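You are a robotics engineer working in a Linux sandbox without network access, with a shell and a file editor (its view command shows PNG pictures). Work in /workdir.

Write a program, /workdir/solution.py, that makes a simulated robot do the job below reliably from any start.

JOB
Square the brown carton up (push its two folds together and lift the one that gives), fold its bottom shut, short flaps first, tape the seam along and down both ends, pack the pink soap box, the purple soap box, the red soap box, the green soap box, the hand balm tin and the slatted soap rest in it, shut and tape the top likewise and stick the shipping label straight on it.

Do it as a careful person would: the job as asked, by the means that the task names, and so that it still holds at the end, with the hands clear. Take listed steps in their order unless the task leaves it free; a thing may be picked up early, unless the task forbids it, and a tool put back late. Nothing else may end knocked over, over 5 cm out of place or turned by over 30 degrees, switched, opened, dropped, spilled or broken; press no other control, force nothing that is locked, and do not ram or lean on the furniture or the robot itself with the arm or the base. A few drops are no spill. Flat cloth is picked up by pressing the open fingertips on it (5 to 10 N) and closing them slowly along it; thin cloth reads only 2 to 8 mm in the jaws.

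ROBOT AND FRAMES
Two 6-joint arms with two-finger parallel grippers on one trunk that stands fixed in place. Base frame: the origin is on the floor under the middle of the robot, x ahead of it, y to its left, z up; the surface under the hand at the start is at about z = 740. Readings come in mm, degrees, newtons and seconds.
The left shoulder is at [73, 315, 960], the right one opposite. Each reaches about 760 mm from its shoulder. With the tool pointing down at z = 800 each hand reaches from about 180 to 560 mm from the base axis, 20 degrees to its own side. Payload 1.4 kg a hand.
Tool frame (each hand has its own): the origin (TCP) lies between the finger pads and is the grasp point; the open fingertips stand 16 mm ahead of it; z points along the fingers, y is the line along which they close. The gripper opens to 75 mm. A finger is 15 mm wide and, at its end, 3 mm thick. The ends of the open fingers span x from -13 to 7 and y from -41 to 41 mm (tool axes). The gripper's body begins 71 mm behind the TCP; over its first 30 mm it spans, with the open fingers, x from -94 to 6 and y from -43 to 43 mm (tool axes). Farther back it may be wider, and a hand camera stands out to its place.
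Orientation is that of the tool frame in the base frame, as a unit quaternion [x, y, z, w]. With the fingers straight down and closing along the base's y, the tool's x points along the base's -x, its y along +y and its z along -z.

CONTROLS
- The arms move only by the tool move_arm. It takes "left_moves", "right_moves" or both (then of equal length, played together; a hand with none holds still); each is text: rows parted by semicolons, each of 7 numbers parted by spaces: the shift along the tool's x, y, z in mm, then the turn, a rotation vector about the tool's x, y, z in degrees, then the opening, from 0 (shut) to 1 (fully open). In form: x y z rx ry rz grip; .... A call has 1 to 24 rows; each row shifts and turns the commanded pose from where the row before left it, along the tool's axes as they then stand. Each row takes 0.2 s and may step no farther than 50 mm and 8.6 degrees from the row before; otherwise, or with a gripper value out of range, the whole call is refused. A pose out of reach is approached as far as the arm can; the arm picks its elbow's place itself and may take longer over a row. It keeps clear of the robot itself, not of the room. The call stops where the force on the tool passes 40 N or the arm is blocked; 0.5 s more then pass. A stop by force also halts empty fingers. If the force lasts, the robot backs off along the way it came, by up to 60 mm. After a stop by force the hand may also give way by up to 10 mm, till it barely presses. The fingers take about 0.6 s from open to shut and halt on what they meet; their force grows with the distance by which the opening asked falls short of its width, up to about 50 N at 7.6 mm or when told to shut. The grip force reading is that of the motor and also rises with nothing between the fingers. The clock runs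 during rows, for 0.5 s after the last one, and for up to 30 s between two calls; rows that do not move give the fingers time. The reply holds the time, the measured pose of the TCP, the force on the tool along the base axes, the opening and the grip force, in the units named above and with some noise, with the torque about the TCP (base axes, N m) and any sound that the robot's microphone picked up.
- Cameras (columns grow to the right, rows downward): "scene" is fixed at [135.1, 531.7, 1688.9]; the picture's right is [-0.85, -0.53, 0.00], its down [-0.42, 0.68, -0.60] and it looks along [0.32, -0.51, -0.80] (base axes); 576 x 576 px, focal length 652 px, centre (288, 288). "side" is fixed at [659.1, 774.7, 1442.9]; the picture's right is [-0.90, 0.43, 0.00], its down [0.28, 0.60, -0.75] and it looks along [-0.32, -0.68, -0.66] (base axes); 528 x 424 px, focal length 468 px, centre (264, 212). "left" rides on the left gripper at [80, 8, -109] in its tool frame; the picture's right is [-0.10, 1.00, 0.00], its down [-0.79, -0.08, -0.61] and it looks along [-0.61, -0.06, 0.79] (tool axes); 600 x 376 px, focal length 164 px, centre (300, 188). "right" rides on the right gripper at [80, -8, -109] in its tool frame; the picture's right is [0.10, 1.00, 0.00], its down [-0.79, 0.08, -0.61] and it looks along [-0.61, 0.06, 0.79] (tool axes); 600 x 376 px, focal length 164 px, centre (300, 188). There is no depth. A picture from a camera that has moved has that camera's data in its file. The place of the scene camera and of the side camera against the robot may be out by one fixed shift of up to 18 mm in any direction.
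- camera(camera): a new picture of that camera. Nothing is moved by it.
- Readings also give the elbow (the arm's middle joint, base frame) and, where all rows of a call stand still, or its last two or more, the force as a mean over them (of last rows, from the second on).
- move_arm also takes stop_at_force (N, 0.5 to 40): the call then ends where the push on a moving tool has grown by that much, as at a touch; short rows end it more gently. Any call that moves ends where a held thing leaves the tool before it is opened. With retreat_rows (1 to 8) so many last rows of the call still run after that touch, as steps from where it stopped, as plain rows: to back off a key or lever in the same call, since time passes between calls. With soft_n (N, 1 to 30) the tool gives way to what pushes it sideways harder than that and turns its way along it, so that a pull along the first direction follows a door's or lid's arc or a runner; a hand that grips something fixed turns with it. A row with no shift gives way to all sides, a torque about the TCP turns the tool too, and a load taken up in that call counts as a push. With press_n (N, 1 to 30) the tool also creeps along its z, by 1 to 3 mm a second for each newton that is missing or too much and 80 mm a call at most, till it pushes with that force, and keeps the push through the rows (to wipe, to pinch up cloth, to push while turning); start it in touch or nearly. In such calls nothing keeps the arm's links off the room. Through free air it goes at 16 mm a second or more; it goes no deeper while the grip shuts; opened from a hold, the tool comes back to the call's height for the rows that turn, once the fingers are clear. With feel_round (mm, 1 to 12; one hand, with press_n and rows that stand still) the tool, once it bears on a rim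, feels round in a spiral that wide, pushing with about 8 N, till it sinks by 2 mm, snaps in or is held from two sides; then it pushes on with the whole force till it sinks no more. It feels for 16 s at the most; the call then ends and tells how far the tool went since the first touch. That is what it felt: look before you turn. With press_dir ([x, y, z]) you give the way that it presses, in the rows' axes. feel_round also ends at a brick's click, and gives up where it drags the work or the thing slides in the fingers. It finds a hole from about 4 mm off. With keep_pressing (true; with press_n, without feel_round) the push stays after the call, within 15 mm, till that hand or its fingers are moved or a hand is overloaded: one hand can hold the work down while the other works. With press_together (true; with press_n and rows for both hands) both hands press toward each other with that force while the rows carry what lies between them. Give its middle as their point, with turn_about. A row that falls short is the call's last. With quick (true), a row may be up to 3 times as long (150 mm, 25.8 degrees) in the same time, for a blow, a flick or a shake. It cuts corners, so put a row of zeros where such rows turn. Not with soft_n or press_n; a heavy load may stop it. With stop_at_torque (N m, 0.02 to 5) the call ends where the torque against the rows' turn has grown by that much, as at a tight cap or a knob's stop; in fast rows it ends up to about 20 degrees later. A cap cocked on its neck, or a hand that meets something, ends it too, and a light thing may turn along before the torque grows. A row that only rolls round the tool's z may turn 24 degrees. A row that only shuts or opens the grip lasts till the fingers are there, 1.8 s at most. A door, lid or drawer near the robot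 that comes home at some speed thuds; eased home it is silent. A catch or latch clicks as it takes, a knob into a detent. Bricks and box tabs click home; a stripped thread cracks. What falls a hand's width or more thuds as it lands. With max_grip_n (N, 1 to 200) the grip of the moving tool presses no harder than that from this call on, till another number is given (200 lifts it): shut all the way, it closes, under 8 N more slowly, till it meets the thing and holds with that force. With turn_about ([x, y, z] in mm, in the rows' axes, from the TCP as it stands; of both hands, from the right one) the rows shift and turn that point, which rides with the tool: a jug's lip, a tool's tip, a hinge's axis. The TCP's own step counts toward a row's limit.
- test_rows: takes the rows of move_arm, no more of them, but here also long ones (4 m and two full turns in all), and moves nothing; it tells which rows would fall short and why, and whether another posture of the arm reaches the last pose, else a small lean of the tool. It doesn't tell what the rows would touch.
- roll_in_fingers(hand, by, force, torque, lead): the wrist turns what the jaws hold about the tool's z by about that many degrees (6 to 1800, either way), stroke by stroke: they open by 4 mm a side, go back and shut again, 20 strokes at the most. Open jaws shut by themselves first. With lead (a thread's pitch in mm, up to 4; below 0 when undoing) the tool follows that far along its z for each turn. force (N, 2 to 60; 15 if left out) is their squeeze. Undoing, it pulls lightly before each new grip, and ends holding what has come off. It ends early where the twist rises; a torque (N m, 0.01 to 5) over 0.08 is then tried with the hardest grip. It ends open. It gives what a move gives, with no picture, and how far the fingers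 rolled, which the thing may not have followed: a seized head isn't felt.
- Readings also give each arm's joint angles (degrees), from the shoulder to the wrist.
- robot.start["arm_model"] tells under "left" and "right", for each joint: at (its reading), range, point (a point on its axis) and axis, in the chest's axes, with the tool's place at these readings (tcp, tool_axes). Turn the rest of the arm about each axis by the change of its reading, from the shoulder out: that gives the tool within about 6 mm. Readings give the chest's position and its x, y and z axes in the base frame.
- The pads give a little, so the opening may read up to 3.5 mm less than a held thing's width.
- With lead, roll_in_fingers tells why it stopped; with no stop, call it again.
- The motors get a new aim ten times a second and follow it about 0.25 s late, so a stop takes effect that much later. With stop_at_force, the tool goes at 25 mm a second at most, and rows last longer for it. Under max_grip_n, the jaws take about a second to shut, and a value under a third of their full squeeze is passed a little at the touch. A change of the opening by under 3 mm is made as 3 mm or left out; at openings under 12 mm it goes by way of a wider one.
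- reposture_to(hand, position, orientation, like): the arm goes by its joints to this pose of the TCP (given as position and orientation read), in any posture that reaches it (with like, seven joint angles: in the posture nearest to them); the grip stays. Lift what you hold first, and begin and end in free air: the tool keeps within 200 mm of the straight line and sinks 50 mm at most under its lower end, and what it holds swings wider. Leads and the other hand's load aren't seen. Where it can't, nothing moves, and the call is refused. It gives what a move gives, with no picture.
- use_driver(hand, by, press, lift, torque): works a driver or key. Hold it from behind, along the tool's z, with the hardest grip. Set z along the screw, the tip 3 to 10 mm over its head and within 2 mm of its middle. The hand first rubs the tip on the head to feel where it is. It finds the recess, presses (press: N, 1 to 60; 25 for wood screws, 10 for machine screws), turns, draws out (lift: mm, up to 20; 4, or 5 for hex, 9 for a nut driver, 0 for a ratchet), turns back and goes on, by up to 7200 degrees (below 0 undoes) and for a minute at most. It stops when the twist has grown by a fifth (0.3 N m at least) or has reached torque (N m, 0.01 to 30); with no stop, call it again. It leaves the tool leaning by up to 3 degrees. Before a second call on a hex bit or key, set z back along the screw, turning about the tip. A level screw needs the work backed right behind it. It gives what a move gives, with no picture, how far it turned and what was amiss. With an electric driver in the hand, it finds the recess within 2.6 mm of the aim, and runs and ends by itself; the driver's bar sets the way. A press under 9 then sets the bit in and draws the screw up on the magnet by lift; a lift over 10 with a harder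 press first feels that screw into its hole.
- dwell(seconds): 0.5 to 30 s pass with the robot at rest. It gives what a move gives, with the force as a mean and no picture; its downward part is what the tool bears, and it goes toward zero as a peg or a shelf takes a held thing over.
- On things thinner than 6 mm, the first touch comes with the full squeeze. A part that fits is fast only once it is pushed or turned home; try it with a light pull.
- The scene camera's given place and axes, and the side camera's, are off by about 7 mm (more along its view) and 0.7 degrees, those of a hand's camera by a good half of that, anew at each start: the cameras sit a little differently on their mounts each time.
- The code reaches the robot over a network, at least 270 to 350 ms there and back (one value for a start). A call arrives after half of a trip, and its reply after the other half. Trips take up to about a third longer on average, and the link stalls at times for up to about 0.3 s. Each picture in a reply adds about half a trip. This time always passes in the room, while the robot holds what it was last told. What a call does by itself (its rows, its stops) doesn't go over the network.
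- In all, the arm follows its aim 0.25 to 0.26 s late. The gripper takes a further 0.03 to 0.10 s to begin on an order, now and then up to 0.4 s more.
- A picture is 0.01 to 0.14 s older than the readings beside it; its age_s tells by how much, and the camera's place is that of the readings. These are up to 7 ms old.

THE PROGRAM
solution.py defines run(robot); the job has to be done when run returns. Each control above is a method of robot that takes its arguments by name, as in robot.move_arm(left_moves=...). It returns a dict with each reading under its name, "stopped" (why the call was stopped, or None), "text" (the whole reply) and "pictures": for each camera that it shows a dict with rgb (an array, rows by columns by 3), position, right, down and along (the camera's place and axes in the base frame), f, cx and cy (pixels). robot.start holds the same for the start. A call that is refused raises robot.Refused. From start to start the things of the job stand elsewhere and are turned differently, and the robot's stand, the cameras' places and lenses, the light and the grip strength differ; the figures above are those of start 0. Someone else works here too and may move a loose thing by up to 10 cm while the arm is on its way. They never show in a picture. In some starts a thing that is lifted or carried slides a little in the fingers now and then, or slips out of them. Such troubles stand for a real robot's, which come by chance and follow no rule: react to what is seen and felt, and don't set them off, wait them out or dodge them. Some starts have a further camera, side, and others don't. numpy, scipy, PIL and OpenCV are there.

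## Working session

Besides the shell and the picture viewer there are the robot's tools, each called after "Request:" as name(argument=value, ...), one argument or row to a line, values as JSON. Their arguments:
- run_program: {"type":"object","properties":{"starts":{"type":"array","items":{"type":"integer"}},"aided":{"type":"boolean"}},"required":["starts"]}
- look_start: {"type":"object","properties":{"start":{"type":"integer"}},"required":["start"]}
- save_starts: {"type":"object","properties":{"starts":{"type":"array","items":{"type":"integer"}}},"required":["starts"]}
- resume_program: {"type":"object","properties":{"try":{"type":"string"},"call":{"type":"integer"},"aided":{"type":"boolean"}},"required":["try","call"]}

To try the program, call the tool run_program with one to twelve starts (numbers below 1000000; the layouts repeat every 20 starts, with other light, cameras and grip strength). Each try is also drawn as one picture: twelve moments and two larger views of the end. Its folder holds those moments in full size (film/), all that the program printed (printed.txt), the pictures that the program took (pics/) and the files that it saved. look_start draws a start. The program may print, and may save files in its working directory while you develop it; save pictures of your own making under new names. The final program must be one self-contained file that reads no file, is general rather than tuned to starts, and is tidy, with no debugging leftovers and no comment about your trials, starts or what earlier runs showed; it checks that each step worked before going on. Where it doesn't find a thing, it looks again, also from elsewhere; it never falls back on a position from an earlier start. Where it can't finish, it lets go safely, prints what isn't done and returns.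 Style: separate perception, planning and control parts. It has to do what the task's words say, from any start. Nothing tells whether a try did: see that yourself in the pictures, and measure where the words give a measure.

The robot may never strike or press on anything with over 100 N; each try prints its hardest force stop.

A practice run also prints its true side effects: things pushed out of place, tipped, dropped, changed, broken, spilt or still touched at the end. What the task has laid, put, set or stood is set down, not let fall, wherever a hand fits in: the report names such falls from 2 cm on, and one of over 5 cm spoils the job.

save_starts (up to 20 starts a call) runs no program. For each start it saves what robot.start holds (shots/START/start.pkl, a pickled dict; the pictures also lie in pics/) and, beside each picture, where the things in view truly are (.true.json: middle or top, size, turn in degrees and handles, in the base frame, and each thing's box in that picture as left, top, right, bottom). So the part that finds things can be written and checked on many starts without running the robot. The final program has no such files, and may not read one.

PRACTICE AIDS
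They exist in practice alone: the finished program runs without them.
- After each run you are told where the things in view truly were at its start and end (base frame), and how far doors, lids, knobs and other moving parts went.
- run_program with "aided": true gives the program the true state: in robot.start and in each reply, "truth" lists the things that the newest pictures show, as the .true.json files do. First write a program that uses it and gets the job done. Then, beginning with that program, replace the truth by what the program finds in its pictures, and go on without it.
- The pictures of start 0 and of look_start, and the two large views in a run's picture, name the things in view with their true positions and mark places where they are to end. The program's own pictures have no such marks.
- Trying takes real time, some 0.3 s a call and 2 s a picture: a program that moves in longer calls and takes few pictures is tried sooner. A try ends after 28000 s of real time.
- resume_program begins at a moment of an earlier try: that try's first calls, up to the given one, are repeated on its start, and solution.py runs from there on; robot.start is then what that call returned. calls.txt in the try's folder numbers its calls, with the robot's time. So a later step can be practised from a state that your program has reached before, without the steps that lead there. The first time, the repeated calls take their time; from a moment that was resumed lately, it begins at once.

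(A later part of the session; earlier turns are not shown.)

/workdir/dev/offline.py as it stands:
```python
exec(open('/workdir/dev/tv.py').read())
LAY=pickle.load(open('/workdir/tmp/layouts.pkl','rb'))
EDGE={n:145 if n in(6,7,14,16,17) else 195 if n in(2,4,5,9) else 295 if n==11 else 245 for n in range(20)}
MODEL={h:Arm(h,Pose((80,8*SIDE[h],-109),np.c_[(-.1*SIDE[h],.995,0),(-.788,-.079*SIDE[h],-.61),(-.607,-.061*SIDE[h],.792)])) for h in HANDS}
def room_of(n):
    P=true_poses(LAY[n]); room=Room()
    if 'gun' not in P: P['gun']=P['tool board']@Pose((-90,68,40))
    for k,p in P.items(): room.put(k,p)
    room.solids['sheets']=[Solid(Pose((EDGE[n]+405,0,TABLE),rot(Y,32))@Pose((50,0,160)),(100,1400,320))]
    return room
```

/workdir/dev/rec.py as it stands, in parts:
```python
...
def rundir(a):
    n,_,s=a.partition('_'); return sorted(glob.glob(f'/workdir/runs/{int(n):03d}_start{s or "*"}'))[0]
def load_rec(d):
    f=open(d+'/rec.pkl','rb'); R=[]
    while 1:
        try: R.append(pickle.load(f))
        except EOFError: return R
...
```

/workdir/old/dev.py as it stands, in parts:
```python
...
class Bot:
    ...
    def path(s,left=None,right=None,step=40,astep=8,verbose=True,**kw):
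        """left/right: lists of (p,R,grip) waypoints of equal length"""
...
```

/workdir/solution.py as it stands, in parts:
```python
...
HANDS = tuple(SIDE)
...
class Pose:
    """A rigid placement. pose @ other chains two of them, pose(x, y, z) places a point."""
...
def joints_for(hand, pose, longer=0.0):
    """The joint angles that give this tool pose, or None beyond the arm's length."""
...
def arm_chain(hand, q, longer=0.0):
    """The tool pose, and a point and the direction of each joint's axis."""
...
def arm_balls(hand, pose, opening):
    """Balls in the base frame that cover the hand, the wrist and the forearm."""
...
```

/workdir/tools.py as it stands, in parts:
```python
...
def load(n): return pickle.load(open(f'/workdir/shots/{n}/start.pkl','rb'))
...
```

Request:
run_program(
  starts=[3,37,4],
  aided=true,
)

```text
start 3: the program ran to its end; ended at 1092 s after 552 calls; force stops 0; side effects: none; picture: runs/079_start3/film.png
truly, at the start (base frame, mm): pink soap box middle [342.0, 325.0, 766.0], turned -79.0 degrees; brown carton inside top [344.0, 58.0, 823.0], turned -88.0 degrees; purple soap box middle [355.0, 236.0, 766.0], turned -81.0 degrees; red soap box middle [454.0, 340.0, 766.0], turned -83.0 degrees; green soap box middle [467.0, 251.0, 766.0], turned -85.0 degrees; hand balm tin middle [553.0, 356.0, 763.0], turned -82.0 degrees; slatted soap rest middle [581.0, 267.0, 760.0], turned 8.0 degrees; shipping label middle [521.0, -464.0, 826.0], turned -95.0 degrees; brown carton back bottom flap middle [302.0, -103.0, 751.0], turned to 0.0 degrees (shut 90.0, open 0.0); brown carton back wall middle [394.0, -100.0, 751.0], turned to 178.0 degrees (shut 90.0, open 0.0); brown carton front bottom flap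 middle [297.0, 57.0, 742.0], turned to 0.0 degrees (shut 90.0, open 0.0); brown carton left bottom flap middle [300.0, 87.0, 748.0], turned to 0.0 degrees (shut 90.0, open 0.0); brown carton right wall middle [395.0, -130.0, 745.0], turned to 2.0 degrees (shut 90.0, open 0.0); order board middle [460.0, 296.0, 745.0], turned -82.0 degrees; brown carton left wall middle [388.0, 90.0, 748.0], turned to 2.0 degrees (shut 90.0, open 0.0); brown carton back top flap middle [485.0, -97.0, 751.0], turned to 0.0 degrees (shut 90.0, open 0.0)
truly, at the end (base frame, mm): brown carton middle [459.0, -13.0, 792.0], turned -109.0 degrees; pink soap box middle [401.0, 63.0, 763.0], turned -21.0 degrees; brown carton inside top [382.0, 14.0, 748.0], turned -109.0 degrees; purple soap box middle [373.0, -33.0, 763.0], turned 159.0 degrees; red soap box middle [400.0, 64.0, 794.0], turned -21.0 degrees; green soap box middle [372.0, -40.0, 794.0], turned 158.0 degrees; hand balm tin middle [404.0, 72.0, 821.0], turned -6.0 degrees; slatted soap rest middle [373.0, -31.0, 819.0], turned -110.0 degrees; shipping label middle [409.0, 2.0, 846.0], turned -20.0 degrees; red tape gun middle [495.0, -323.0, 780.0], turned -5.0 degrees; order board middle [460.0, 296.0, 745.0], turned -82.0 degrees; packing tool board middle [491.0, -399.0, 745.0], turned -95.0 degrees; brown carton left top flap middle [405.0, 81.0, 839.0], turned to 89.9 degrees (shut 90.0, open 0.0); brown carton right wall middle [345.0, -91.0, 792.0], turned to 89.9 degrees (shut 90.0, open 0.0); brown carton left wall middle [419.0, 120.0, 792.0], turned to 89.9 degrees (shut 90.0, open 0.0); brown carton right top flap middle [358.0, -53.0, 839.0], turned to 89.9 degrees (shut 90.0, open 0.0)
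truly, parts that move: brown carton back bottom flap turns from 90 (shut) to 0 (open) degrees: 0 at the start, -13.1 to 90.4 on the way, 90 at the end; brown carton back wall turns from 90 (shut) to 0 (open) degrees: 178 at the start, 45 to 178 on the way, 90.1 at the end; brown carton front bottom flap turns from 90 (shut) to 0 (open) degrees: 0 at the start, -7.1 to 90.4 on the way, 90 at the end; brown carton left bottom flap turns from 90 (shut) to 0 (open) degrees: 0 at the start, 0 to 154.1 on the way, 89.7 at the end; brown carton right wall turns from 90 (shut) to 0 (open) degrees: 2 at the start, 2 to 135 on the way, 89.9 at the end; brown carton left wall turns from 90 (shut) to 0 (open) degrees: 2 at the start, 2 to 135 on the way, 89.9 at the end; brown carton back top flap turns from 90 (shut) to 0 (open) degrees: 0 at the start, -0.3 to 90.3 on the way, 90.2 at the end; brown carton right top flap turns from 90 (shut) to 0 (open) degrees: -0 at the start, -0 to 93.6 on the way, 89.9 at the end

start 37: the program ran to its end; ended at 1025 s after 533 calls; force stops 0; side effects: pk carton back top is still touched; picture: runs/079_start37/film.png
truly, at the start (base frame, mm): brown carton middle [288.0, 27.0, 742.0], turned -96.0 degrees; pink soap box middle [263.0, 332.0, 766.0], turned -85.0 degrees; brown carton inside top [244.0, 32.0, 823.0], turned -96.0 degrees; purple soap box middle [266.0, 242.0, 766.0], turned -87.0 degrees; red soap box middle [375.0, 336.0, 766.0], turned -89.0 degrees; green soap box middle [379.0, 246.0, 766.0], turned -91.0 degrees; hand balm tin middle [475.0, 343.0, 763.0], turned -88.0 degrees; slatted soap rest middle [495.0, 251.0, 760.0], turned 2.0 degrees; shipping label middle [399.0, -460.0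, 826.0], turned -100.0 degrees; brown carton back wall middle [271.0, -132.0, 751.0], turned to 178.0 degrees (shut 90.0, open 0.0); order board middle [377.0, 291.0, 745.0], turned -88.0 degrees; brown carton left wall middle [291.0, 57.0, 748.0], turned to 2.0 degrees (shut 90.0, open 0.0); brown carton front bottom flap middle [197.0, 37.0, 742.0], turned to 0.0 degrees (shut 90.0, open 0.0); brown carton back bottom flap middle [180.0, -122.0, 751.0], turned to 0.0 degrees (shut 90.0, open 0.0); brown carton left bottom flap middle [204.0, 67.0, 748.0], turned to 0.0 degrees (shut 90.0, open 0.0); brown carton front top flap middle [379.0, 18.0, 742.0], turned to 0.0 degrees (shut 90.0, open 0.0)
truly, at the end (base frame, mm): brown carton middle [300.0, 67.0, 792.0], turned 46.0 degrees; pink soap box middle [324.0, -16.0, 763.0], turned 137.0 degrees; brown carton inside top [359.0, 10.0, 748.0], turned 46.0 degrees; purple soap box middle [389.0, 51.0, 763.0], turned -44.0 degrees; red soap box middle [325.0, -16.0, 794.0], turned 136.0 degrees; green soap box middle [406.0, 50.0, 794.0], turned -31.0 degrees; hand balm tin middle [317.0, -23.0, 821.0], turned 151.0 degrees; slatted soap rest middle [358.0, 96.0, 773.0], turned 41.0 degrees; shipping label middle [399.0, -460.0, 826.0], turned -100.0 degrees; brown carton left top flap middle [310.0, -38.0, 843.0], turned to 84.2 degrees (shut 90.0, open 0.0); brown carton front top flap middle [299.0, 67.0, 884.0], turned to -1.2 degrees (shut 90.0, open 0.0); brown carton back top flap middle [402.0, -23.0, 873.0], turned to 43.6 degrees (shut 90.0, open 0.0); brown carton left wall middle [283.0, -68.0, 792.0], turned to 87.6 degrees (shut 90.0, open 0.0); brown carton right top flap middle [412.0, 62.0,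 840.0], turned to 88.7 degrees (shut 90.0, open 0.0); brown carton left bottom flap middle [310.0, -38.0, 745.0], turned to 89.7 degrees (shut 90.0, open 0.0); brown carton back wall middle [422.0, -43.0, 792.0], turned to 92.4 degrees (shut 90.0, open 0.0)
truly, parts that move: brown carton back wall turns from 90 (shut) to 0 (open) degrees: 178 at the start, 45.6 to 178 on the way, 92.4 at the end; brown carton left wall turns from 90 (shut) to 0 (open) degrees: 2 at the start, 2 to 134.4 on the way, 87.6 at the end; brown carton front bottom flap turns from 90 (shut) to 0 (open) degrees: 0 at the start, -7.1 to 90.4 on the way, 90 at the end; brown carton back bottom flap turns from 90 (shut) to 0 (open) degrees: 0 at the start, -19.2 to 90.4 on the way, 90.2 at the end; brown carton left bottom flap turns from 90 (shut) to 0 (open) degrees: 0 at the start, 0 to 156.7 on the way, 89.7 at the end; brown carton front top flap turns from 90 (shut) to 0 (open) degrees: 0 at the start, -1.2 to 3.1 on the way, -1.2 at the end; brown carton back top flap turns from 90 (shut) to 0 (open) degrees: 0 at the start, 0 to 46.6 on the way, 43.6 at the end; brown carton right top flap turns from 90 (shut) to 0 (open) degrees: -0 at the start, -0 to 95.5 on the way, 88.7 at the end
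hold and fold over: the left hand can't reach that far
hold and fold over: the left hand can't reach that far
hold and fold over: the left hand can't reach that far
hold and fold over: the left hand can't reach that far

start 4: the program ran to its end; ended at 499 s after 250 calls; force stops 0; side effects: none; picture: runs/079_start4/film.png
truly, at the start (base frame, mm): brown carton middle [372.0, 150.0, 742.0], turned -90.0 degrees; pink soap box middle [503.0, 585.0, 766.0], turned -159.0 degrees; brown carton inside top [327.0, 150.0, 823.0], turned -90.0 degrees; purple soap box middle [418.0, 558.0, 766.0], turned -161.0 degrees; red soap box middle [538.0, 478.0, 766.0], turned -163.0 degrees; green soap box middle [452.0, 450.0, 766.0], turned -165.0 degrees; hand balm tin middle [570.0, 383.0, 763.0], turned -162.0 degrees; slatted soap rest middle [488.0, 340.0, 760.0], turned -72.0 degrees; shipping label middle [450.0, -354.0, 826.0], turned -90.0 degrees; brown carton back bottom flap middle [281.0, -10.0, 751.0], turned to 0.0 degrees (shut 90.0, open 0.0); brown carton back wall middle [372.0, -10.0, 751.0], turned to 178.0 degrees (shut 90.0, open 0.0); brown carton front bottom flap middle [281.0, 150.0, 742.0], turned to 0.0 degrees (shut 90.0, open 0.0); brown carton left bottom flap middle [285.0, 180.0, 748.0], turned to 0.0 degrees (shut 90.0, open 0.0); brown carton left wall middle [372.0, 180.0, 748.0], turned to 2.0 degrees (shut 90.0, open 0.0); brown carton back top flap middle [463.0, -10.0, 751.0], turned to 0.0 degrees (shut 90.0, open 0.0); brown carton front top flap middle [463.0, 150.0, 742.0], turned to 0.0 degrees (shut 90.0, open 0.0)
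truly, at the end (base frame, mm): brown carton middle [385.0, -68.0, 871.0], turned -24.0 degrees; pink soap box middle [503.0, 585.0, 766.0], turned -159.0 degrees; brown carton inside top [418.0, 7.0, 916.0], turned -24.0 degrees; purple soap box middle [418.0, 558.0, 766.0], turned -161.0 degrees; red soap box middle [538.0, 478.0, 766.0], turned -163.0 degrees; green soap box middle [452.0, 450.0, 766.0], turned -165.0 degrees; hand balm tin middle [570.0, 383.0, 763.0], turned -162.0 degrees; slatted soap rest middle [488.0, 340.0, 760.0], turned -72.0 degrees; shipping label middle [451.0, -354.0, 826.0], turned -90.0 degrees; red tape gun middle [322.0, -336.0, 797.0], turned -75.0 degrees; brown carton left bottom flap middle [356.0, 33.0, 917.0], turned to 92.1 degrees (shut 90.0, open 0.0); packing tool board middle [416.0, -292.0, 745.0], turned -90.0 degrees; brown carton back bottom flap middle [441.0, 42.0, 922.0], turned to 90.4 degrees (shut 90.0, open 0.0); brown carton left wall middle [319.0, 51.0, 871.0], turned to 87.6 degrees (shut 90.0, open 0.0); brown carton front bottom flap middle [402.0, -31.0, 922.0], turned to 90.3 degrees (shut 90.0, open 0.0); label feeder middle [477.0, -354.0, 788.0], turned -90.0 degrees
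truly, parts that move: brown carton back bottom flap turns from 90 (shut) to 0 (open) degrees: 0 at the start, -19.1 to 90.4 on the way, 90.4 at the end; brown carton back wall turns from 90 (shut) to 0 (open) degrees: 178 at the start, 45 to 178 on the way, 92.4 at the end; brown carton front bottom flap turns from 90 (shut) to 0 (open) degrees: 0 at the start, -5.6 to 90.4 on the way, 90.3 at the end; brown carton left bottom flap turns from 90 (shut) to 0 (open) degrees: 0 at the start, 0 to 155.3 on the way, 92.1 at the end; brown carton left wall turns from 90 (shut) to 0 (open) degrees: 2 at the start, 2 to 135 on the way, 87.6 at the end; brown carton back top flap turns from 90 (shut) to 0 (open) degrees: 0 at the start, -0.5 to 3.1 on the way, 3.1 at the end; brown carton front top flap turns from 90 (shut) to 0 (open) degrees: 0 at the start, -1.9 to 0.9 on the way, 0.9 at the end; brown carton right bottom flap turns from 90 (shut) to 0 (open) degrees: -0 at the start, -0 to 157.2 on the way, 93.4 at the end
tape seam: a move ended early (stopped in row 10 (right hand): the arm was blocked; the commanded pose is now the measured one)
tape seam: the gun has been moved
tape seam: the gun can't be found
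tape seam: the gun has been moved
```

View /workdir/runs/079_start3/film.png

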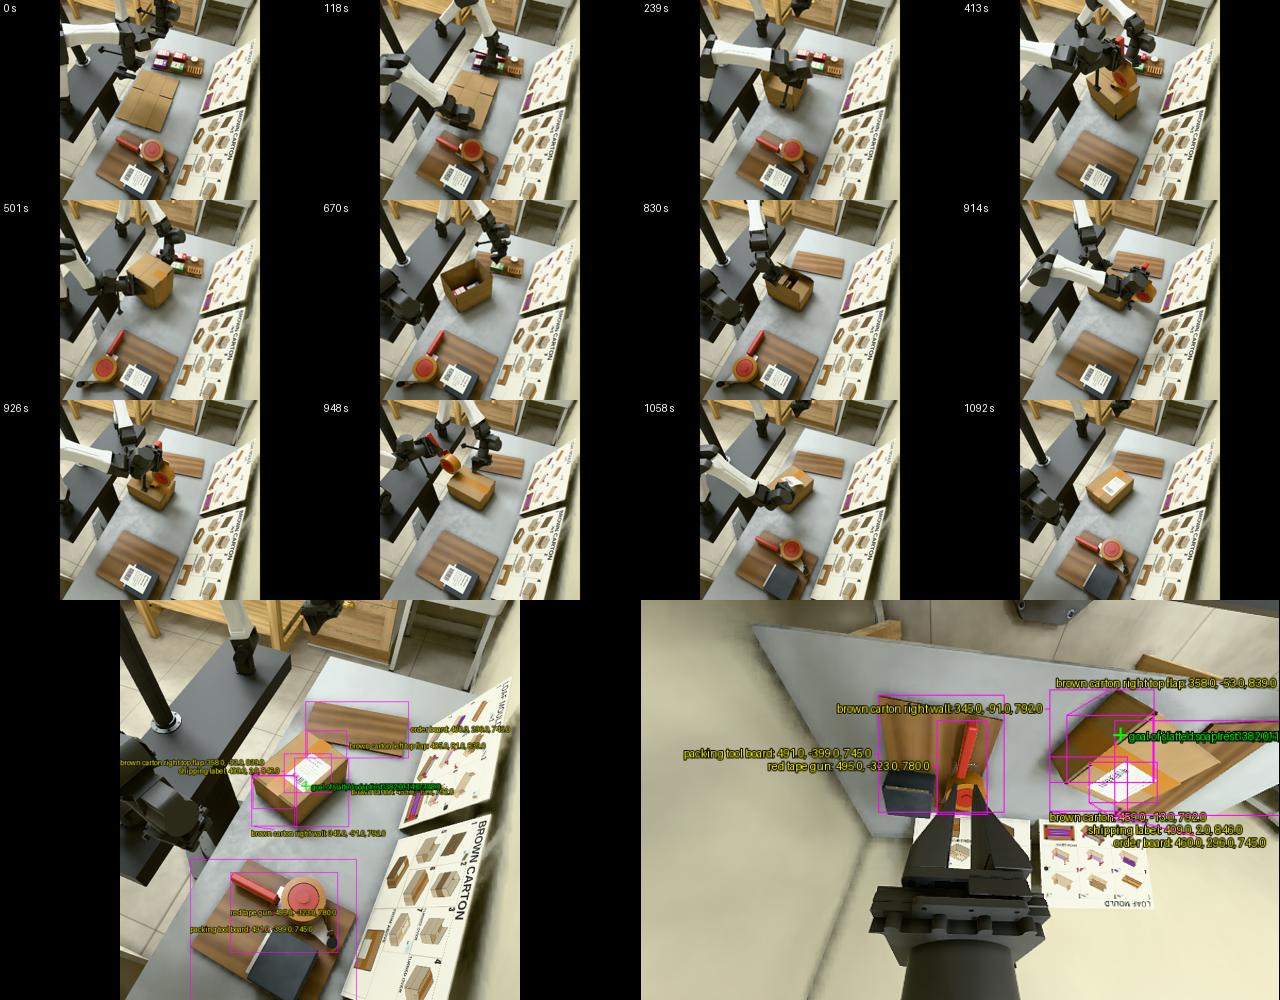

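```bash
cd /workdir && ./lg 79 3 "== 11" | grep -v "roller" | cut -c1-170 | head -120
```

```text
#### 079_start3
== 11 move_to_fold [266] t=521.6 real 717
 folding place (375,0,-36.0)
 standing (413,19,74.5) flaps [2 -1 -2 -1] sh 92.6 sure 0.83
 [269] TRUE (414,19,75.1) z53 up[57 0.2 0.2] flaps 2 -0 1 0 shear None
 [274] TRUE carried (372,-5,-35.1) z53 up[57 0.1 -0 ] flaps -0 -0 1 0 shear None
 standing (371,-4,-36.0) flaps [0 -1 -1 -1] sh 92.5 sure 0.89
 [281] TRUE (371,-4,-35.0) z52 up[57 -0 -0.2] flaps 0 -0 1 0 shear 87.6
== 12 find_goods [282] t=551.9 real 755
 pink soap box (342,326,10.4) sure 0.83 err [-0 0.7 -0.6] z26
 purple soap box (354,237,9.1) sure 0.92 err [-1.3 1.1 0.1] z26
 red soap box (454,341,7.1) sure 0.81 err [-0.1 0.8 0.1] z26
 green soap box (465,252,4.2) sure 0.84 err [-1.5 0.8 -0.8] z26
 hand balm tin (551,357,7.8) sure 0.79 err [-1.6 0.8 -0.2] z23
 slatted soap rest (581,267,7.9) sure 0.95 err [-0 0.2 -0.1] z20
== 13 pack the pink soap box [288] t=566.1 real 771
 pick pink soap box 0.70
 pink soap box (338,325,10.6) sure 1.00 err [-3.5 0.2 -0.4] z26
 pink soap box (335,-46,54.3) sure 0.43 err [-1.9 -1.8 -0.7] z23
== 14 pack the purple soap box [302] t=596.0 real 806
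 pick purple soap box 1.00
 purple soap box (351,236,8.8) sure 0.95 err [-4.3 -0.4 -0.2] z26
 purple soap box (394,35,54.4) sure 1.00 err [-1.4 -1.5 0.4] z23
== 15 pack the red soap box [317] t=632.0 real 841
 pick red soap box 0.71
 red soap box (451,340,6.8) sure 0.96 err [-3 -0.2 -0.2] z26
 red soap box (335,-46,52.2) sure 0.67 err [-2.6 -1.1 -1.8] z54
== 16 pack the green soap box [331] t=662.5 real 874
 pick green soap box 1.00
 green soap box (463,252,4.9) sure 0.85 err [-3.6 0.6 -0.1] z26
 green soap box (395,34,54.6) sure 0.79 err [-1.4 -0.6 0.6] z54
== 17 pack the hand balm tin [345] t=692.8 real 907
 pick hand balm tin 1.00
 hand balm tin (548,355,7.8) sure 1.00 err [-5.1 -0.6 -0.2] z23
 hand balm tin (328,-53,54.0) sure 0.53 err [-4.3 0.3 -15 ] z81
== 18 pack the slatted soap rest [359] t=722.4 real 937
 pick slatted soap rest 1.00
 slatted soap rest (577,266,8.0) sure 0.91 err [-4.4 -1 -0 ] z20
 slatted soap rest (396,38,54.0) sure 0.80 err [-0.9 -0.1 -0 ] z79
== 19 hold_and_fold_over [372] t=751.2 real 972
 standing (370,-4,-36.4) flaps [-0 0 1 0] sh 92.3 sure 0.89
 [376] TRUE (371,-5,-35.3) z52 up[57 0.1 -0.1] flaps 0 -0 1 0 shear 87.6
 flaps 91 [-5 5.1 -1.5] [-1.4 0.2 -2.1]
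 [384] TRUE (372,-4,-35.1) z52 up[57 -0 0] flaps 0 -0 88 86 shear 87.6
 [388] TRUE bar (371,-4,-35.1) z52 up[57 -0 -0.2] flaps 0 -0 91 93 shear 87.6
 [394] TRUE t45 (370,-3,-35.8) z52 up[57 0.1 -0.2] flaps 0 44 92 94 shear 87.6
 [398] TRUE t60 (370,-2,-35.0) z53 up[57 -0.1 0 ] flaps -6 59 86 ? shear 87.6
 standing (369,-1,-36.1) flaps [-2 30 80 87] sh 92.4 sure 0.90
 [405] TRUE (370,-1,-35.0) z52 up[57 -0 -0.2] flaps -1 30 81 88 shear 87.6
== 20 turn_to_tape [406] t=808.5 real 1056
 taping place (385,20,80.0)
 standing (370,-2,-36.3) flaps [-2 31 80 80] sh 91.7 sure 0.86
 [409] TRUE (370,-2,-35.2) z53 up[57 0.2 0.2] flaps -1 30 81 88 shear None
 [415] TRUE carried (381,13,81.6) z53 up[57 0.2 0.3] flaps 1 29 81 88 shear None
 [418] TRUE t35 (385,19,80.3) z52 up[57 -0 -0] flaps 33 25 85 85 shear None
 standing (385,19,79.6) flaps [15 25 85 82] sh 90.6 sure 0.87
 [425] TRUE (386,19,80.1) z52 up[57 0 0] flaps 15 25 84 84 shear None
== 21 fold_long_flaps [426] t=850.2 real 1116
 standing (384,19,79.9) flaps [15 25 85 82] sh 89.6 sure 0.82
 [430] TRUE (386,19,80.2) z52 up[57 0 -0] flaps 15 25 84 84 shear None
 flaps 94 [-5.3 0.7 -2.8] [-2.9 0.3 -2.1]
 [438] TRUE (386,19,80.2) z52 up[57 -0 -0] flaps 89 90 90 ? shear 89.9
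 standing (384,21,79.8) flaps [51 51 88 85] sh 90.6 sure 0.77
 [444] TRUE (386,19,80.1) z52 up[57 0 -0] flaps 51 51 87 87 shear None
== 22 tape_seam [445] t=884.0 real 1162
 gun (346,-342,-92.8) sure 0.62 err [-3.9 0.7 1.2] z40
 holds at [-0.4 66.8 -6.5]
 [456] TRUE shut (386,19,80.1) z52 up[57 0 -0] flaps 90 90 90 90 shear None
 [471] TRUE beside (386,19,80.2) z52 up[57 0 -0] flaps 90 90 90 90 shear None
 TEXT[476] ['heard: rip, snap, rip']
 TEXT[478] ['heard: snap']
 gun (344,-340,-91.5) sure 0.62 err [-4.1 -0 0.5] z40
 standing (384,20,79.9) flaps [90 90 90 90] sh 90.5 sure 0.87
 [492] TRUE (386,19,80.1) z52 up[57 0 -0] flaps 90 90 90 90 shear None
== 23 return_gun [493] t=977.4 real 1333
 gun (344,-339,-91.4) sure 0.64 err [-3.7 0.6 0.6] z40
 gun (398,-333,-4.2) sure 0.71 err [-2.5 -0.6 0.8] z40
== 24 turn_to_label [506] t=1003.5 real 1363
 label plan 160 [-1, 25, 0] 0.88
 standing (380,14,160.3) flaps [87 86 83 90] sh 90.3 sure 0.95
 [515] TRUE (381,13,-19.8) z52 up[57 -0 0] flaps 90 90 90 90 shear 89.9
== 25 stick_label [516] t=1025.6 real 1390
 feeder (519,-464,-5.2) sure 0.66 err [-2.3 0.4 -0.2] z86
 [526] pinched tip [-43.9 4.4 8.3] w0.2 label [4.3 -0 7 ] yaw 0.2 tilt 0 z [826.0, 841.0]
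 [530] peeled tip [-105.7 4.7 81.5] w0.2 label [-67 0.5 52 ] yaw -0.8 tilt 39 z [845.0, 912.0]
 [533] over tip [-45.7 3.4 78.3] w0.2 label [-9.9 -1.5 50.5] yaw -1.3 tilt 39 z [862.0, 928.0]
 [536] down tip [-45 5.2 8.7] w0.2 label [-0.1 -2.2 7.5] yaw -0.3 tilt 1 z [844.0, 860.0]
 [543] free tip [-135.6 4.1 51.6] w14.3 label [-1.4 -1.6 1.5] yaw -0.3 tilt 0 z [845.0, 847.0]
 [549] end tip [-135.5 3.8 51.8] w14.3 label [-1.4 -1.6 1.5] yaw -0.3 tilt 0 z [845.0, 847.0]
== END [552] t=1092.0 real 1490
```

```bash
cd /workdir && ./lg 79 3 "== 22" | grep "roller\|TEXT" | cut -c1-200 | head -22; ./lg 79 37 "== 16" | grep -v roller | cut -c1-200 | head -30;  ./lg 79 4 "== 7" | cut -c1-210 | head -50
```

```text
 [459] (-150, -43, 0, 0, 0) roller [4.7 -149.9 -42.5] true [3 -146.7 -40.9] handle in hand [-1 0.9 -2.9] F [-1.1 2.8 -4.2] w21.8
 [461] (-129, -43, 0, 6.5, 0) roller [2.4 -123.1 -43 ] true [-5 -131 -43.6] handle in hand [-0 3.7 0.4] F [-0.4 -2.6 -5 ] w21.8
 [463] (-129, -15, 0, 5, 2) roller [1 -124.5 -11.9] true [-4.7 -130.9 -11.6] handle in hand [-0.9 3.2 0.2] F [-0.9 -1.2 -4.9] w21.8
 [465] (-107, 14, 0, 1.5, -5) roller [-1.6 -92.7 13.2] true [-4.9 -93.6 15.5] handle in hand [-2.2 2.3 -0.4] F [1.8 -4.7 4 ] w21.8
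 [467] (-34, 14, 3, 1.5, -8) roller [-1.9 -24 12.6] true [-4.4 -27 14.8] handle in hand [-2.4 1.7 -0 ] F [0.6 -2.8 4.8] w21.8
 [473] (78, 14, 42, 1.5, -8) roller [2.8 84.4 12.3] true [-1 81.7 15 ] handle in hand [-0.9 -0.3 -0.8] F [0.6 0.6 5.3] w21.8
 [475] (115, -20, 45, -4, -2) roller [-10.9 118.8 -29.3] true [-11.5 123 -30.5] handle in hand [-2.2 -5.3 0 ] F [-1.1 2.3 -4.2] w21.8
 TEXT[476] ['heard: rip, snap, rip']
 [477] (115, -40, 46, -5, -2) roller [-1.1 118.8 -48.2] true [-1.8 122.9 -49.5] handle in hand [-2.1 -4.8 -0.2] F [1.1 3.3 -3.1] w21.8
 TEXT[478] ['heard: snap']
 [479] (115, -43, 34, -4, 0) roller [4 119.3 -46.8] true [-0.2 127.7 -49.5] handle in hand [-1.8 -5 -1.5] F [-0 4.8 -4.7] w21.8
#### 079_start37
== 16 pack the green soap box [365] t=718.7 real 953
 pick green soap box 1.00
 green soap box (377,247,-0.8) sure 0.89 err [-1.6 0.9 0.2] z26
 green soap box (402,49,54.2) sure 0.27 err [5.3 5.5 0.2] z54
== 17 pack the hand balm tin [380] t=752.9 real 992
 pick hand balm tin 1.00
 hand balm tin (474,343,2.2) sure 0.95 err [-0.8 0.3 0.2] z23
 hand balm tin (334,-41,53.7) sure 0.60 err [-1.9 2.1 -15.3] z81
== 18 pack the slatted soap rest [394] t=782.5 real 1021
 pick slatted soap rest 1.00
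 slatted soap rest (492,250,2.0) sure 0.94 err [-3.3 -1.5 -0 ] z20
 slatted soap rest (399,44,53.4) sure 0.70 err [-1.2 -1.1 -0.6] z79
== 19 hold_and_fold_over [407] t=810.0 real 1050
 standing (373,-1,-36.7) flaps [-1 0 3 4] sh 93.0 sure 0.68
 [411] TRUE (374,-2,-35.6) z52 up[57 0 0] flaps -0 0 1 0 shear 87.6
 flaps 91 [-6.3 2.3 0.7] [-1.5 -0.2 -2.7]
 [419] TRUE (374,-1,-35.4) z52 up[57 0 -0.1] flaps -0 0 87 86 shear 87.6
 [423] TRUE bar (373,-1,-35.1) z52 up[57 0.1 -0.2] flaps -0 0 87 89 shear 87.6
 [429] TRUE t45 (373,-1,-35.8) z52 up[57 0.1 -0.1] flaps -0 44 87 90 shear 87.6
 TEXT[430] ['left hand out of reach, approached as far as the arm can: row 2 (row 2: the arm would meet the other arm; short by 7.0 mm and 0.0 degrees)']
!! [430] the left hand can't reach that far ['hold_and_fold_over:1837', 'twist_far_flap:1793', '<lambda>:1837', 'go:1410']
 [431] TRUE trouble (373,-1,-35.8) z52 up[57 0.1 -0.1] flaps -0 44 84 89 shear 87.6
 TEXT[433] ['left hand out of reach, approached as far as the arm can: row 1 (row 1: the arm would meet the other arm; short by 17.0 mm and 0.0 degrees)']
 anew [6.2 6.2 6.8 7.2 8.7 7.2 5.7 6.1] (361,2,-41.8) [-1 20 77 86]
 [441] TRUE (362,2,-40.9) z52 up[57 0 0] flaps -0 20 76 88 shear 87.6
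 standing (361,2,-41.8) flaps [-1 20 76 87] sh 92.5 sure 0.86
 [445] TRUE (362,2,-40.9) z52 up[57 0 0] flaps -0 20 76 88 shear 87.6
 flaps 91 [-0.1 -0.2 0.8] [-6.3 1.7 -8.2]
 [453] TRUE (361,2,-41.2) z52 up[57 0.1 -0.1] flaps -0 20 87 88 shear 87.6
#### 079_start4
== 7 fetch_gun [168] t=337.4 real 423
 regrasp at (265,-259,-75.0) 1.00
 gun (318,-235,0.9) sure 0.70 err [-3 -1.3 0.9] z40
 gun (266,-263,-75.2) sure 0.63 err [-1 -1.5 -0.2] z40
== 8 tape_seam [181] t=360.4 real 453
 gun (264,-262,-74.1) sure 0.60 err [-2.6 -0.2 0.9] z40
 holds at [4.8 66.1 -8.8]
 [193] TRUE shut (420,2,65.1) z131 up[-57 -0 -0.1] flaps 90 90 93 92 shear 87.6
 [196] (-150, -43, 0, 0, 0) roller [0.7 -151.4 -40.9] true [1.1 -150.6 -41 ] handle in hand [0.5 2 -0.9] F [-2.4 2.4 -5 ] w21.9
 [198] (-129, -43, 0, 6.5, 0) roller [-1.4 -120.5 -43.2] true [-4.5 -130.9 -44.1] handle in hand [-0 5.3 1.9] F [1 -7.4 -2.2] w21.9
 [200] (-129, -15, 0, 5, 2) roller [2.9 -121.8 -9.6] true [-0.8 -130 -10.9] handle in hand [0.7 5.3 1.6] F [2.7 -8.6 -2.5] w21.9
 [202] (-107, 14, 0, 1.5, -5) roller [-2.5 -95.4 13.9] true [-4.8 -99.7 15.2] handle in hand [-1.6 3.2 0.2] F [0.6 -3 3.3] w21.9
 [204] (-34, 14, 3, 1.5, -8) roller [-0.3 -28 12.9] true [-1.3 -31.7 14.9] handle in hand [-2 2.6 -0 ] F [0 -3 5.5] w21.9
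 [208] TRUE beside (420,3,65.1) z131 up[-57 -0.1 -0.1] flaps 90 90 94 92 shear 87.6
 [210] (78, 14, 42, 1.5, -8) roller [4.2 84.3 11.7] true [4.5 80.9 15.8] handle in hand [-1.6 -0.6 -0.3] F [-0 -1.4 4.4] w21.9
 [212] (115, -20, 45, -4, -2) roller [-4.9 120.9 -27.1] true [-3.1 125.4 -27.5] handle in hand [-3.2 -6.2 -0.8] F [-3.3 1.9 -5.3] w21.9
 [214] (115, -40, 46, -5, -2) roller [-1.4 120.5 -47.1] true [0.2 126.3 -48.3] handle in hand [-3.2 -5.2 -0.5] F [-1.3 4.7 -2.4] w21.9
 TEXT[215] ['heard: snap']
 [216] (115, -43, 34, -4, 0) roller [5.1 121.7 -44 ] true [5.3 128.7 -46.5] handle in hand [-1.5 -6.3 -1.1] F [-0.4 7 -5.4] w21.9
 TEXT[217] ['the right forearm leant on something, up to 13 N', 'stopped in row 10 (right hand): the arm was blocked; the commanded pose is now the measured one']
!! [217] a move ended early (stopped in row 10 (right hand): the arm was blocked; the commanded pose is now the measured one) ['tape_seam:2005', 'go:1410']
 [218] TRUE trouble (420,2,65.1) z131 up[-57 -0 -0.1] flaps 90 90 94 92 shear 87.6
 gun (279,-247,-76.7) sure 0.38 err [-6.8 3.5 -1.7] z38
 gun (281,-248,-78.3) sure 0.31 err [-5 1.7 -3.3] z38
!! [227] the gun has been moved ['free_hands:2208', 'lay_gun:1923']
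 [228] TRUE trouble (420,6,65.5) z131 up[-57 0.3 -0 ] flaps 90 ? 93 92 shear None
 gun (285,-250,-73.2) sure 0.39 err [-1 -0.3 1.8] z38
 gun (285,-250,-73.2) sure 0.38 err [-1 -0.2 1.8] z38
 gun (280,-251,-76.3) sure 0.33 err [-5.6 -1.3 -1.3] z38
 gun (279,-252,-74.7) sure 0.44 err [-6.6 -1.5 0.3] z38
 gun (285,-245,-71.6) sure 0.39 err [-1 5.2 3.4] z38
 gun (285,-245,-71.6) sure 0.38 err [-0.8 5.1 3.4] z38
!! [235] the gun can't be found ['look_for_thing:1540']
 [236] TRUE trouble (420,5,65.2) z131 up[-57 0.1 0.1] flaps 90 ? ? 92 shear 87.6
 gun (285,-251,-73.0) sure 0.39 err [-1.1 -0.8 2 ] z38
 gun (285,-251,-73.0) sure 0.40 err [-1.2 -0.8 2 ] z38
 gun (281,-252,-76.9) sure 0.38 err [-5.4 -1.9 -1.9] z38
 gun (280,-252,-78.6) sure 0.32 err [-6.3 -2.1 -3.6] z38
 gun (285,-245,-71.7) sure 0.41 err [-0.8 5.3 3.3] z38
 gun (285,-245,-71.6) sure 0.42 err [-1 5 3.4] z38
 anew [8 5.5 7.2 6.9 6.9 7 8 9.1] (421,4,66.1) [87 90 90 84]
 [247] TRUE (421,6,65.3) z131 up[-57 -0 0] flaps 90 90 93 92 shear 87.6
 gun (287,-248,-72.3) sure 0.41 err [0.7 2.3 2.7] z38
 gun (281,-250,-76.6) sure 0.38 err [-5 0.3 -1.6] z38
!! [249] the gun has been moved ['tape_seam:1989', 'take_gun:1891']
 [250] TRUE trouble (420,5,64.8) z131 up[-57 0.1 -0 ] flaps 90 90 ? 92 shear 87.6
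!! GAVE UP
```

```bash
cd /workdir && cat sh; ls runs/079_start4/*.jpg | tail -8; python3 dev/rec.py 79_4 215 227; python3 - <<'E'
import cv2,glob,numpy as np
f=sorted(glob.glob('/workdir/runs/079_start4/s02*trouble.jpg'))[:2]
cv2.imwrite('/workdir/tmp/a.png',np.hstack([cv2.imread(x) for x in f]))
E
```

```text
#!/usr/bin/env python3
import sys,glob
sys.path.insert(0,'/workdir')
from tools import *
n=int(sorted(glob.glob('/workdir/runs/*'))[-1].split('/')[-1][:3])
a=sys.argv[1:]
kw=dict(x.split('=') for x in a if '=' in x); names=[x for x in a if '=' not in x]
sheet(int(kw.get('run',n)),names,int(kw.get('c',4)),float(kw.get('s',.8)),box=eval(kw['box']) if 'box' in kw else None)
runs/079_start4/s0138_carried.jpg
runs/079_start4/s0141_t35.jpg
runs/079_start4/s0193_shut.jpg
runs/079_start4/s0208_beside.jpg
runs/079_start4/s0218_trouble.jpg
runs/079_start4/s0228_trouble.jpg
runs/079_start4/s0236_trouble.jpg
runs/079_start4/s0250_trouble.jpg
215 l t428.2 [425.9  72.5 177.9] aim+ [  8.1  22.2 -25.6] F [-0.9  0.3 20.6] w 0.0 
215 r t428.2 [251.5 102.2 310.4] aim+ [17.7 -6.8 20.8] F [-6.6  2.5 -5.4] w 21.9 
217 l t431.3 [423.5  69.3 182.9] aim+ [ 10.5  25.5 -30.6] F [-0.2  0.6  1.3] w 0.0 stopped in row 10 (right hand): the arm 
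217 r t431.3 [226.5 -28.2 338.1] aim+ [ -5.1 -60.1  60.4] F [-0.3 -0.1 -2.8] w 21.9 stopped in row 10 (right hand): the arm 
219 l t433.0 [421.8  64.7 188.5] aim+ [ 1.8  4.6 -5.7] F [-1.6  0.6  8.1] w 24.6 
219 r t433.0 [226.5 -28.2 338. ] aim+ [-0.   0.   0.1] F [ 0.7 -0.5 -3.1] w 21.9 
220 l t434.8 [457.8  99.1 259.2] aim+ [-0.6 -1.4  3.7] F [-4.8 -0.3 -2.7] w 25.1 
220 r t434.8 [226.  -28.  338.1] aim+ [ 0.5 -0.3  0. ] F [ 1.2  0.3 -3.6] w 21.9 
221 l t438.3 [294.4 351.  269.1] aim+ [-4.3 -1.   0.9] F [1.8 0.4 1.8] w 25.1 
221 r t438.3 [225.9 -28.1 337.9] aim+ [ 0.6 -0.2  0.2] F [ 0.3  0.9 -4.9] w 21.9 
222 l t443.8 [294.1 351.1 269.1] aim+ [-4.  -1.1  0.9] F [ 0.3  0.4 -0.4] w 25.1 
222 r t443.8 [ 291.1 -295.7  137.2] aim+ [ -9.1 -22.5   0. ] F [-0.2  0.8 -5.1] w 21.9 
223 l t445.4 [294.1 351.1 269.1] aim+ [-4.  -1.1  0.9] F [-0.3  0.  -0.4] w 25.1 
223 r t445.4 [ 308.2 -305.3   55.1] aim+ [-26.1 -12.9 -13.3] F [-3.3  2.   8.5] w 21.9 
224 l t447.2 [294.1 351.1 269.1] aim+ [-4.  -1.1  0.9] F [ 0.4  0.5 -0.6] w 25.1 
224 r t447.2 [ 305.9 -308.6   44.7] aim+ [-28.   -1.5 -24.1] F [-8.7  2.2 29.8] w 22.4 
225 l t448.5 [294.1 351.1 269.1] aim+ [-4.  -1.1  0.9] F [ 0.5  0.6 -0.1] w 25.1 
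225 r t448.5 [ 298.2 -289.2   27.8] aim+ [-20.4 -20.9  -7.2] F [-1.   0.   0.7] w 65.3 
226 l t449.9 [294.1 351.1 269.1] aim+ [-4.  -1.1  0.9] F [-0.3  0.3  0. ] w 25.1 
226 r t449.9 [ 292.5 -294.5  136.2] aim+ [-14.7 -15.6  -5.5] F [-0.6  0.3 -1.6] w 65.3 
```

View /workdir/tmp/a.png

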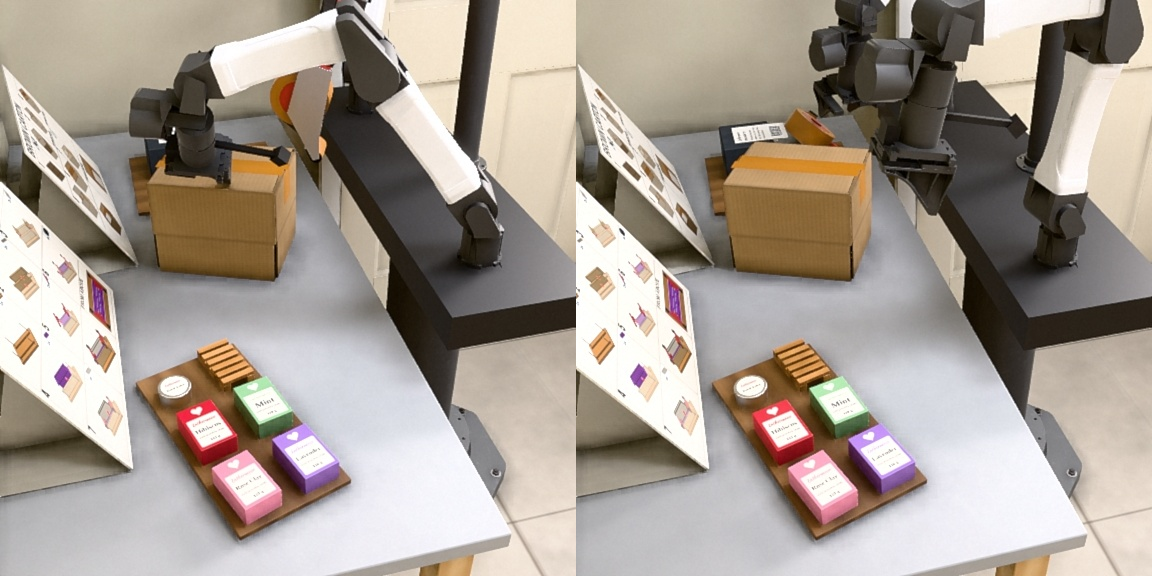

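```bash
cd /workdir && cat dev/rec.py | head -30; cat > tmp/a1.py <<'E'
import pickle,sys
sys.path.insert(0,'/workdir')
from solution import *
def show(run,ns):
  f=open(f'runs/{run}/rec.pkl','rb')
  while True:
    try: r=pickle.load(f)
    except EOFError: break
    if r['n'] in ns:
        P={h:Pose(r[h+'_position'],Rotation.from_quat(r[h+'_orientation']).as_matrix()) for h in HANDS}
        B={h:arm_balls(h,P[h],r[h+'_gripper_width']) for h in HANDS}
        d=cdist(B['left'][:,:3],B['right'][:,:3])-B['left'][:,None,3]-B['right'][None,:,3]; i,j=np.unravel_index(d.argmin(),d.shape)
        print(r['n'],'gap',d.min().round(),i,B['left'][i],j,B['right'][j],len(B['left']))
        for h in HANDS: print('  ',h,P[h].p,r[h+'_joint angles'],r[h+'_elbow'],arm_chain(h,joints_for(h,P[h]))[1][3:5].round().tolist())
show('079_start4',(215,217)); show('079_start37',(428,430,433))
E
python3 tmp/a1.py; ls runs/079_start4/film runs/079_start4/pics | head -40 | tr '\n' ' '
```

```text
"""python3 dev/rec.py RUNDIR from to [hand]: true tip, aim and force per call"""
exec(open('/workdir/dev/offline.py').read())
import glob
def rundir(a):
    n,_,s=a.partition('_'); return sorted(glob.glob(f'/workdir/runs/{int(n):03d}_start{s or "*"}'))[0]
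def load_rec(d):
    f=open(d+'/rec.pkl','rb'); R=[]
    while 1:
        try: R.append(pickle.load(f))
        except EOFError: return R
def model_of(d):
    for f in sorted(glob.glob(d+'/ck_*.pkl'))[-1:]+sorted(glob.glob(d+'/v0*.pkl'))[-1:]+sorted(glob.glob('/workdir/runs/*_'+d.split('_')[-1]+'/ck_00*'))[-1:]:
        c=pickle.load(open(f,'rb')); return thaw(c.get('state',c)['model'])
def rpose(r,h): return Pose(r[h+'_position'],Rotation.from_quat(r[h+'_orientation']).as_matrix())
if __name__=='__main__':
    d=rundir(sys.argv[1]); M=model_of(d)
    for r in load_rec(d):
        if int(sys.argv[2])<=r['n']<=int(sys.argv[3]):
            for h in HANDS:
                if len(sys.argv)<5 or h[0] in sys.argv[4]:
                    P=M[h].true(rpose(r,h)); A=M[h].true(Pose(*r['aim'][h]))
                    print(r['n'],h[0],'t%.1f'%r['time_s'],P(0,0,16)-TABLE*Z,'aim+',A(0,0,16)-P(0,0,16),'F',np.array(r[h+'_ft_force']),'w',r[h+'_gripper_width'],(r['stopped'] or '')[:40])
215 gap 96.0 41 [ 244.5  240.7 1158.7   55. ] 29 [ 239.3  104.3 1087.4    3. ] 45
   left [430.9  85.3 932.5] [17.8, 41.1, 0.0, 65.1, 69.3, 56.0, -2.7] [244.0, 241.0, 1159.0] [[484.0, 164.0, 1148.0], [490.0, 162.0, 1074.0]]
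   right [ 225.9   95.3 1076.7] [76.1, -12.9, 0.0, 133.3, -22.7, 106.0, -28.9] [50.9, -338.0, 1217.0] [[109.0, -103.0, 1145.0], [126.0, -32.0, 1135.0]]
217 gap 209.0 41 [ 243.4  241.4 1159.9   55. ] 18 [ 197.6  -16.  1106.3    3. ] 45
   left [428.7  82.3 937.2] [17.7, 40.9, 0.0, 65.0, 69.6, 54.6, -2.1] [244.0, 241.1, 1159.8] [[483.0, 165.0, 1150.0], [489.0, 163.0, 1076.0]]
   right [ 204.   -34.3 1106.1] [64.5, -45.2, 0.0, 135.8, 12.9, 91.3, -15.5] [-11.9, -450.9, 1146.0] [[94.0, -229.0, 1203.0], [125.0, -164.0, 1186.0]]
428 gap 9.0 0 [280.1 -10.9 995.7  20. ] 6 [297.6 -38.7 962.2  18. ] 45
   left [313.7 -36.3 863.4] [34.2, 30.3, 0.0, 109.7, 25.2, 53.0, 85.1] [186.9, 214.0, 1187.9] [[355.0, 99.0, 1039.0], [370.0, 88.0, 967.0]]
   right [362.2 -90.7 880. ] [51.5, 5.5, 0.0, 146.0, -22.6, 120.2, -35.6] [88.0, -265.3, 1222.9] [[194.0, -132.0, 1036.0], [230.0, -87.0, 990.0]]
430 gap 2.0 0 [ 278.9  -15.9 1014.9   20. ] 39 [ 251.4  -60.4 1031.8   33. ] 45
   left [316.  -38.1 883. ] [34.8, 27.4, 0.0, 108.0, 29.0, 55.1, 85.8] [176.0, 218.9, 1194.0] [[352.0, 96.0, 1062.0], [369.0, 85.0, 991.0]]
   right [362.2 -90.7 879.9] [51.5, 5.5, 0.0, 146.0, -22.6, 120.2, -35.6] [88.0, -265.3, 1222.9] [[194.0, -132.0, 1036.0], [230.0, -87.0, 990.0]]
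433 gap 1.0 0 [ 278.2  -15.9 1015.6   20. ] 39 [ 251.3  -60.4 1031.8   33. ] 45
   left [315.5 -37.9 883.7] [35.0, 27.2, 0.0, 107.8, 29.3, 55.3, 85.8] [174.9, 219.2, 1195.0] [[352.0, 96.0, 1063.0], [368.0, 85.0, 992.0]]
   right [362.1 -90.7 879.9] [51.5, 5.5, 0.0, 146.0, -22.7, 120.2, -35.6] [88.0, -265.3, 1222.9] [[194.0, -132.0, 1036.0], [230.0, -87.0, 990.0]]
runs/079_start4/film: 00_0s.png 01_42s.png 02_98s.png 03_130s.png 04_177s.png 05_244s.png 06_317s.png 07_398s.png 08_415s.png 09_426s.png 10_469s.png 11_499s.png  runs/079_start4/pics: 000_left.json 000_left.png 000_right.json 000_right.png 000_scene.json 000_scene.png 000_side.json 000_side.png 004_right.json 004_right.png 006_right.json 006_right.png 009_right.json 009_right.png 012_right.json 012_right.png 015_right.json 015_right.png 017_right.json 017_right.png 021_right.json 021_right.png 027_left.json 027_left.png 029_left.json 
```

```bash
cd /workdir && cat > tmp/a1.py <<'E'
exec(open('/workdir/dev/rec.py').read().split("if __name__")[0])
for run in ('79_3','79_37'):
  o={}
  for r in load_rec(rundir(run)):
    for h in HANDS:
        e=r[h+'_elbow']; k=(r['step'][:14],h[0]); a=o.setdefault(k,[999,0]); a[0]=min(a[0],e[0]); 
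        if e[0]<70: a[1]=max(a[1],abs(e[1]))
  print(run,[(k,v) for k,v in o.items() if v[0]<0 or v[1]>370])
E
python3 tmp/a1.py; python3 - <<'E'
import cv2,glob,numpy as np
ims=[]
for n in range(20):
    f=sorted(glob.glob(f'/workdir/shots/{n}/pics/*scene.png'))
    im=cv2.resize(cv2.imread(f[0]),(320,320),interpolation=cv2.INTER_AREA); cv2.putText(im,str(n),(4,20),0,.7,(0,0,255),2); ims.append(im)
cv2.imwrite('/workdir/tmp/a.png',np.vstack([np.hstack(ims[i:i+5]) for i in range(0,20,5)]))
E
```

```text
79_3 [(('survey', 'l'), [5.1, 384.0]), (('survey', 'r'), [5.9, 383.8]), (('tape_seam', 'r'), [-143.1, 393.0]), (('turn_on_end', 'r'), [-31.9, 364.0]), (('turn_top_up', 'r'), [-1.8, 340.0]), (('pack the purpl', 'l'), [-44.1, 355.9]), (('hold_and_fold_', 'r'), [-7.8, 355.9])]
79_37 [(('survey', 'l'), [5.0, 384.3]), (('survey', 'r'), [4.9, 383.9]), (('stand_up', 'l'), [46.9, 395.8]), (('tape_seam', 'r'), [-123.2, 400.0]), (('turn_on_end', 'r'), [-12.8, 348.9]), (('turn_top_up', 'r'), [-0.1, 340.2]), (('hold_and_fold_', 'r'), [-24.0, 359.1])]
```

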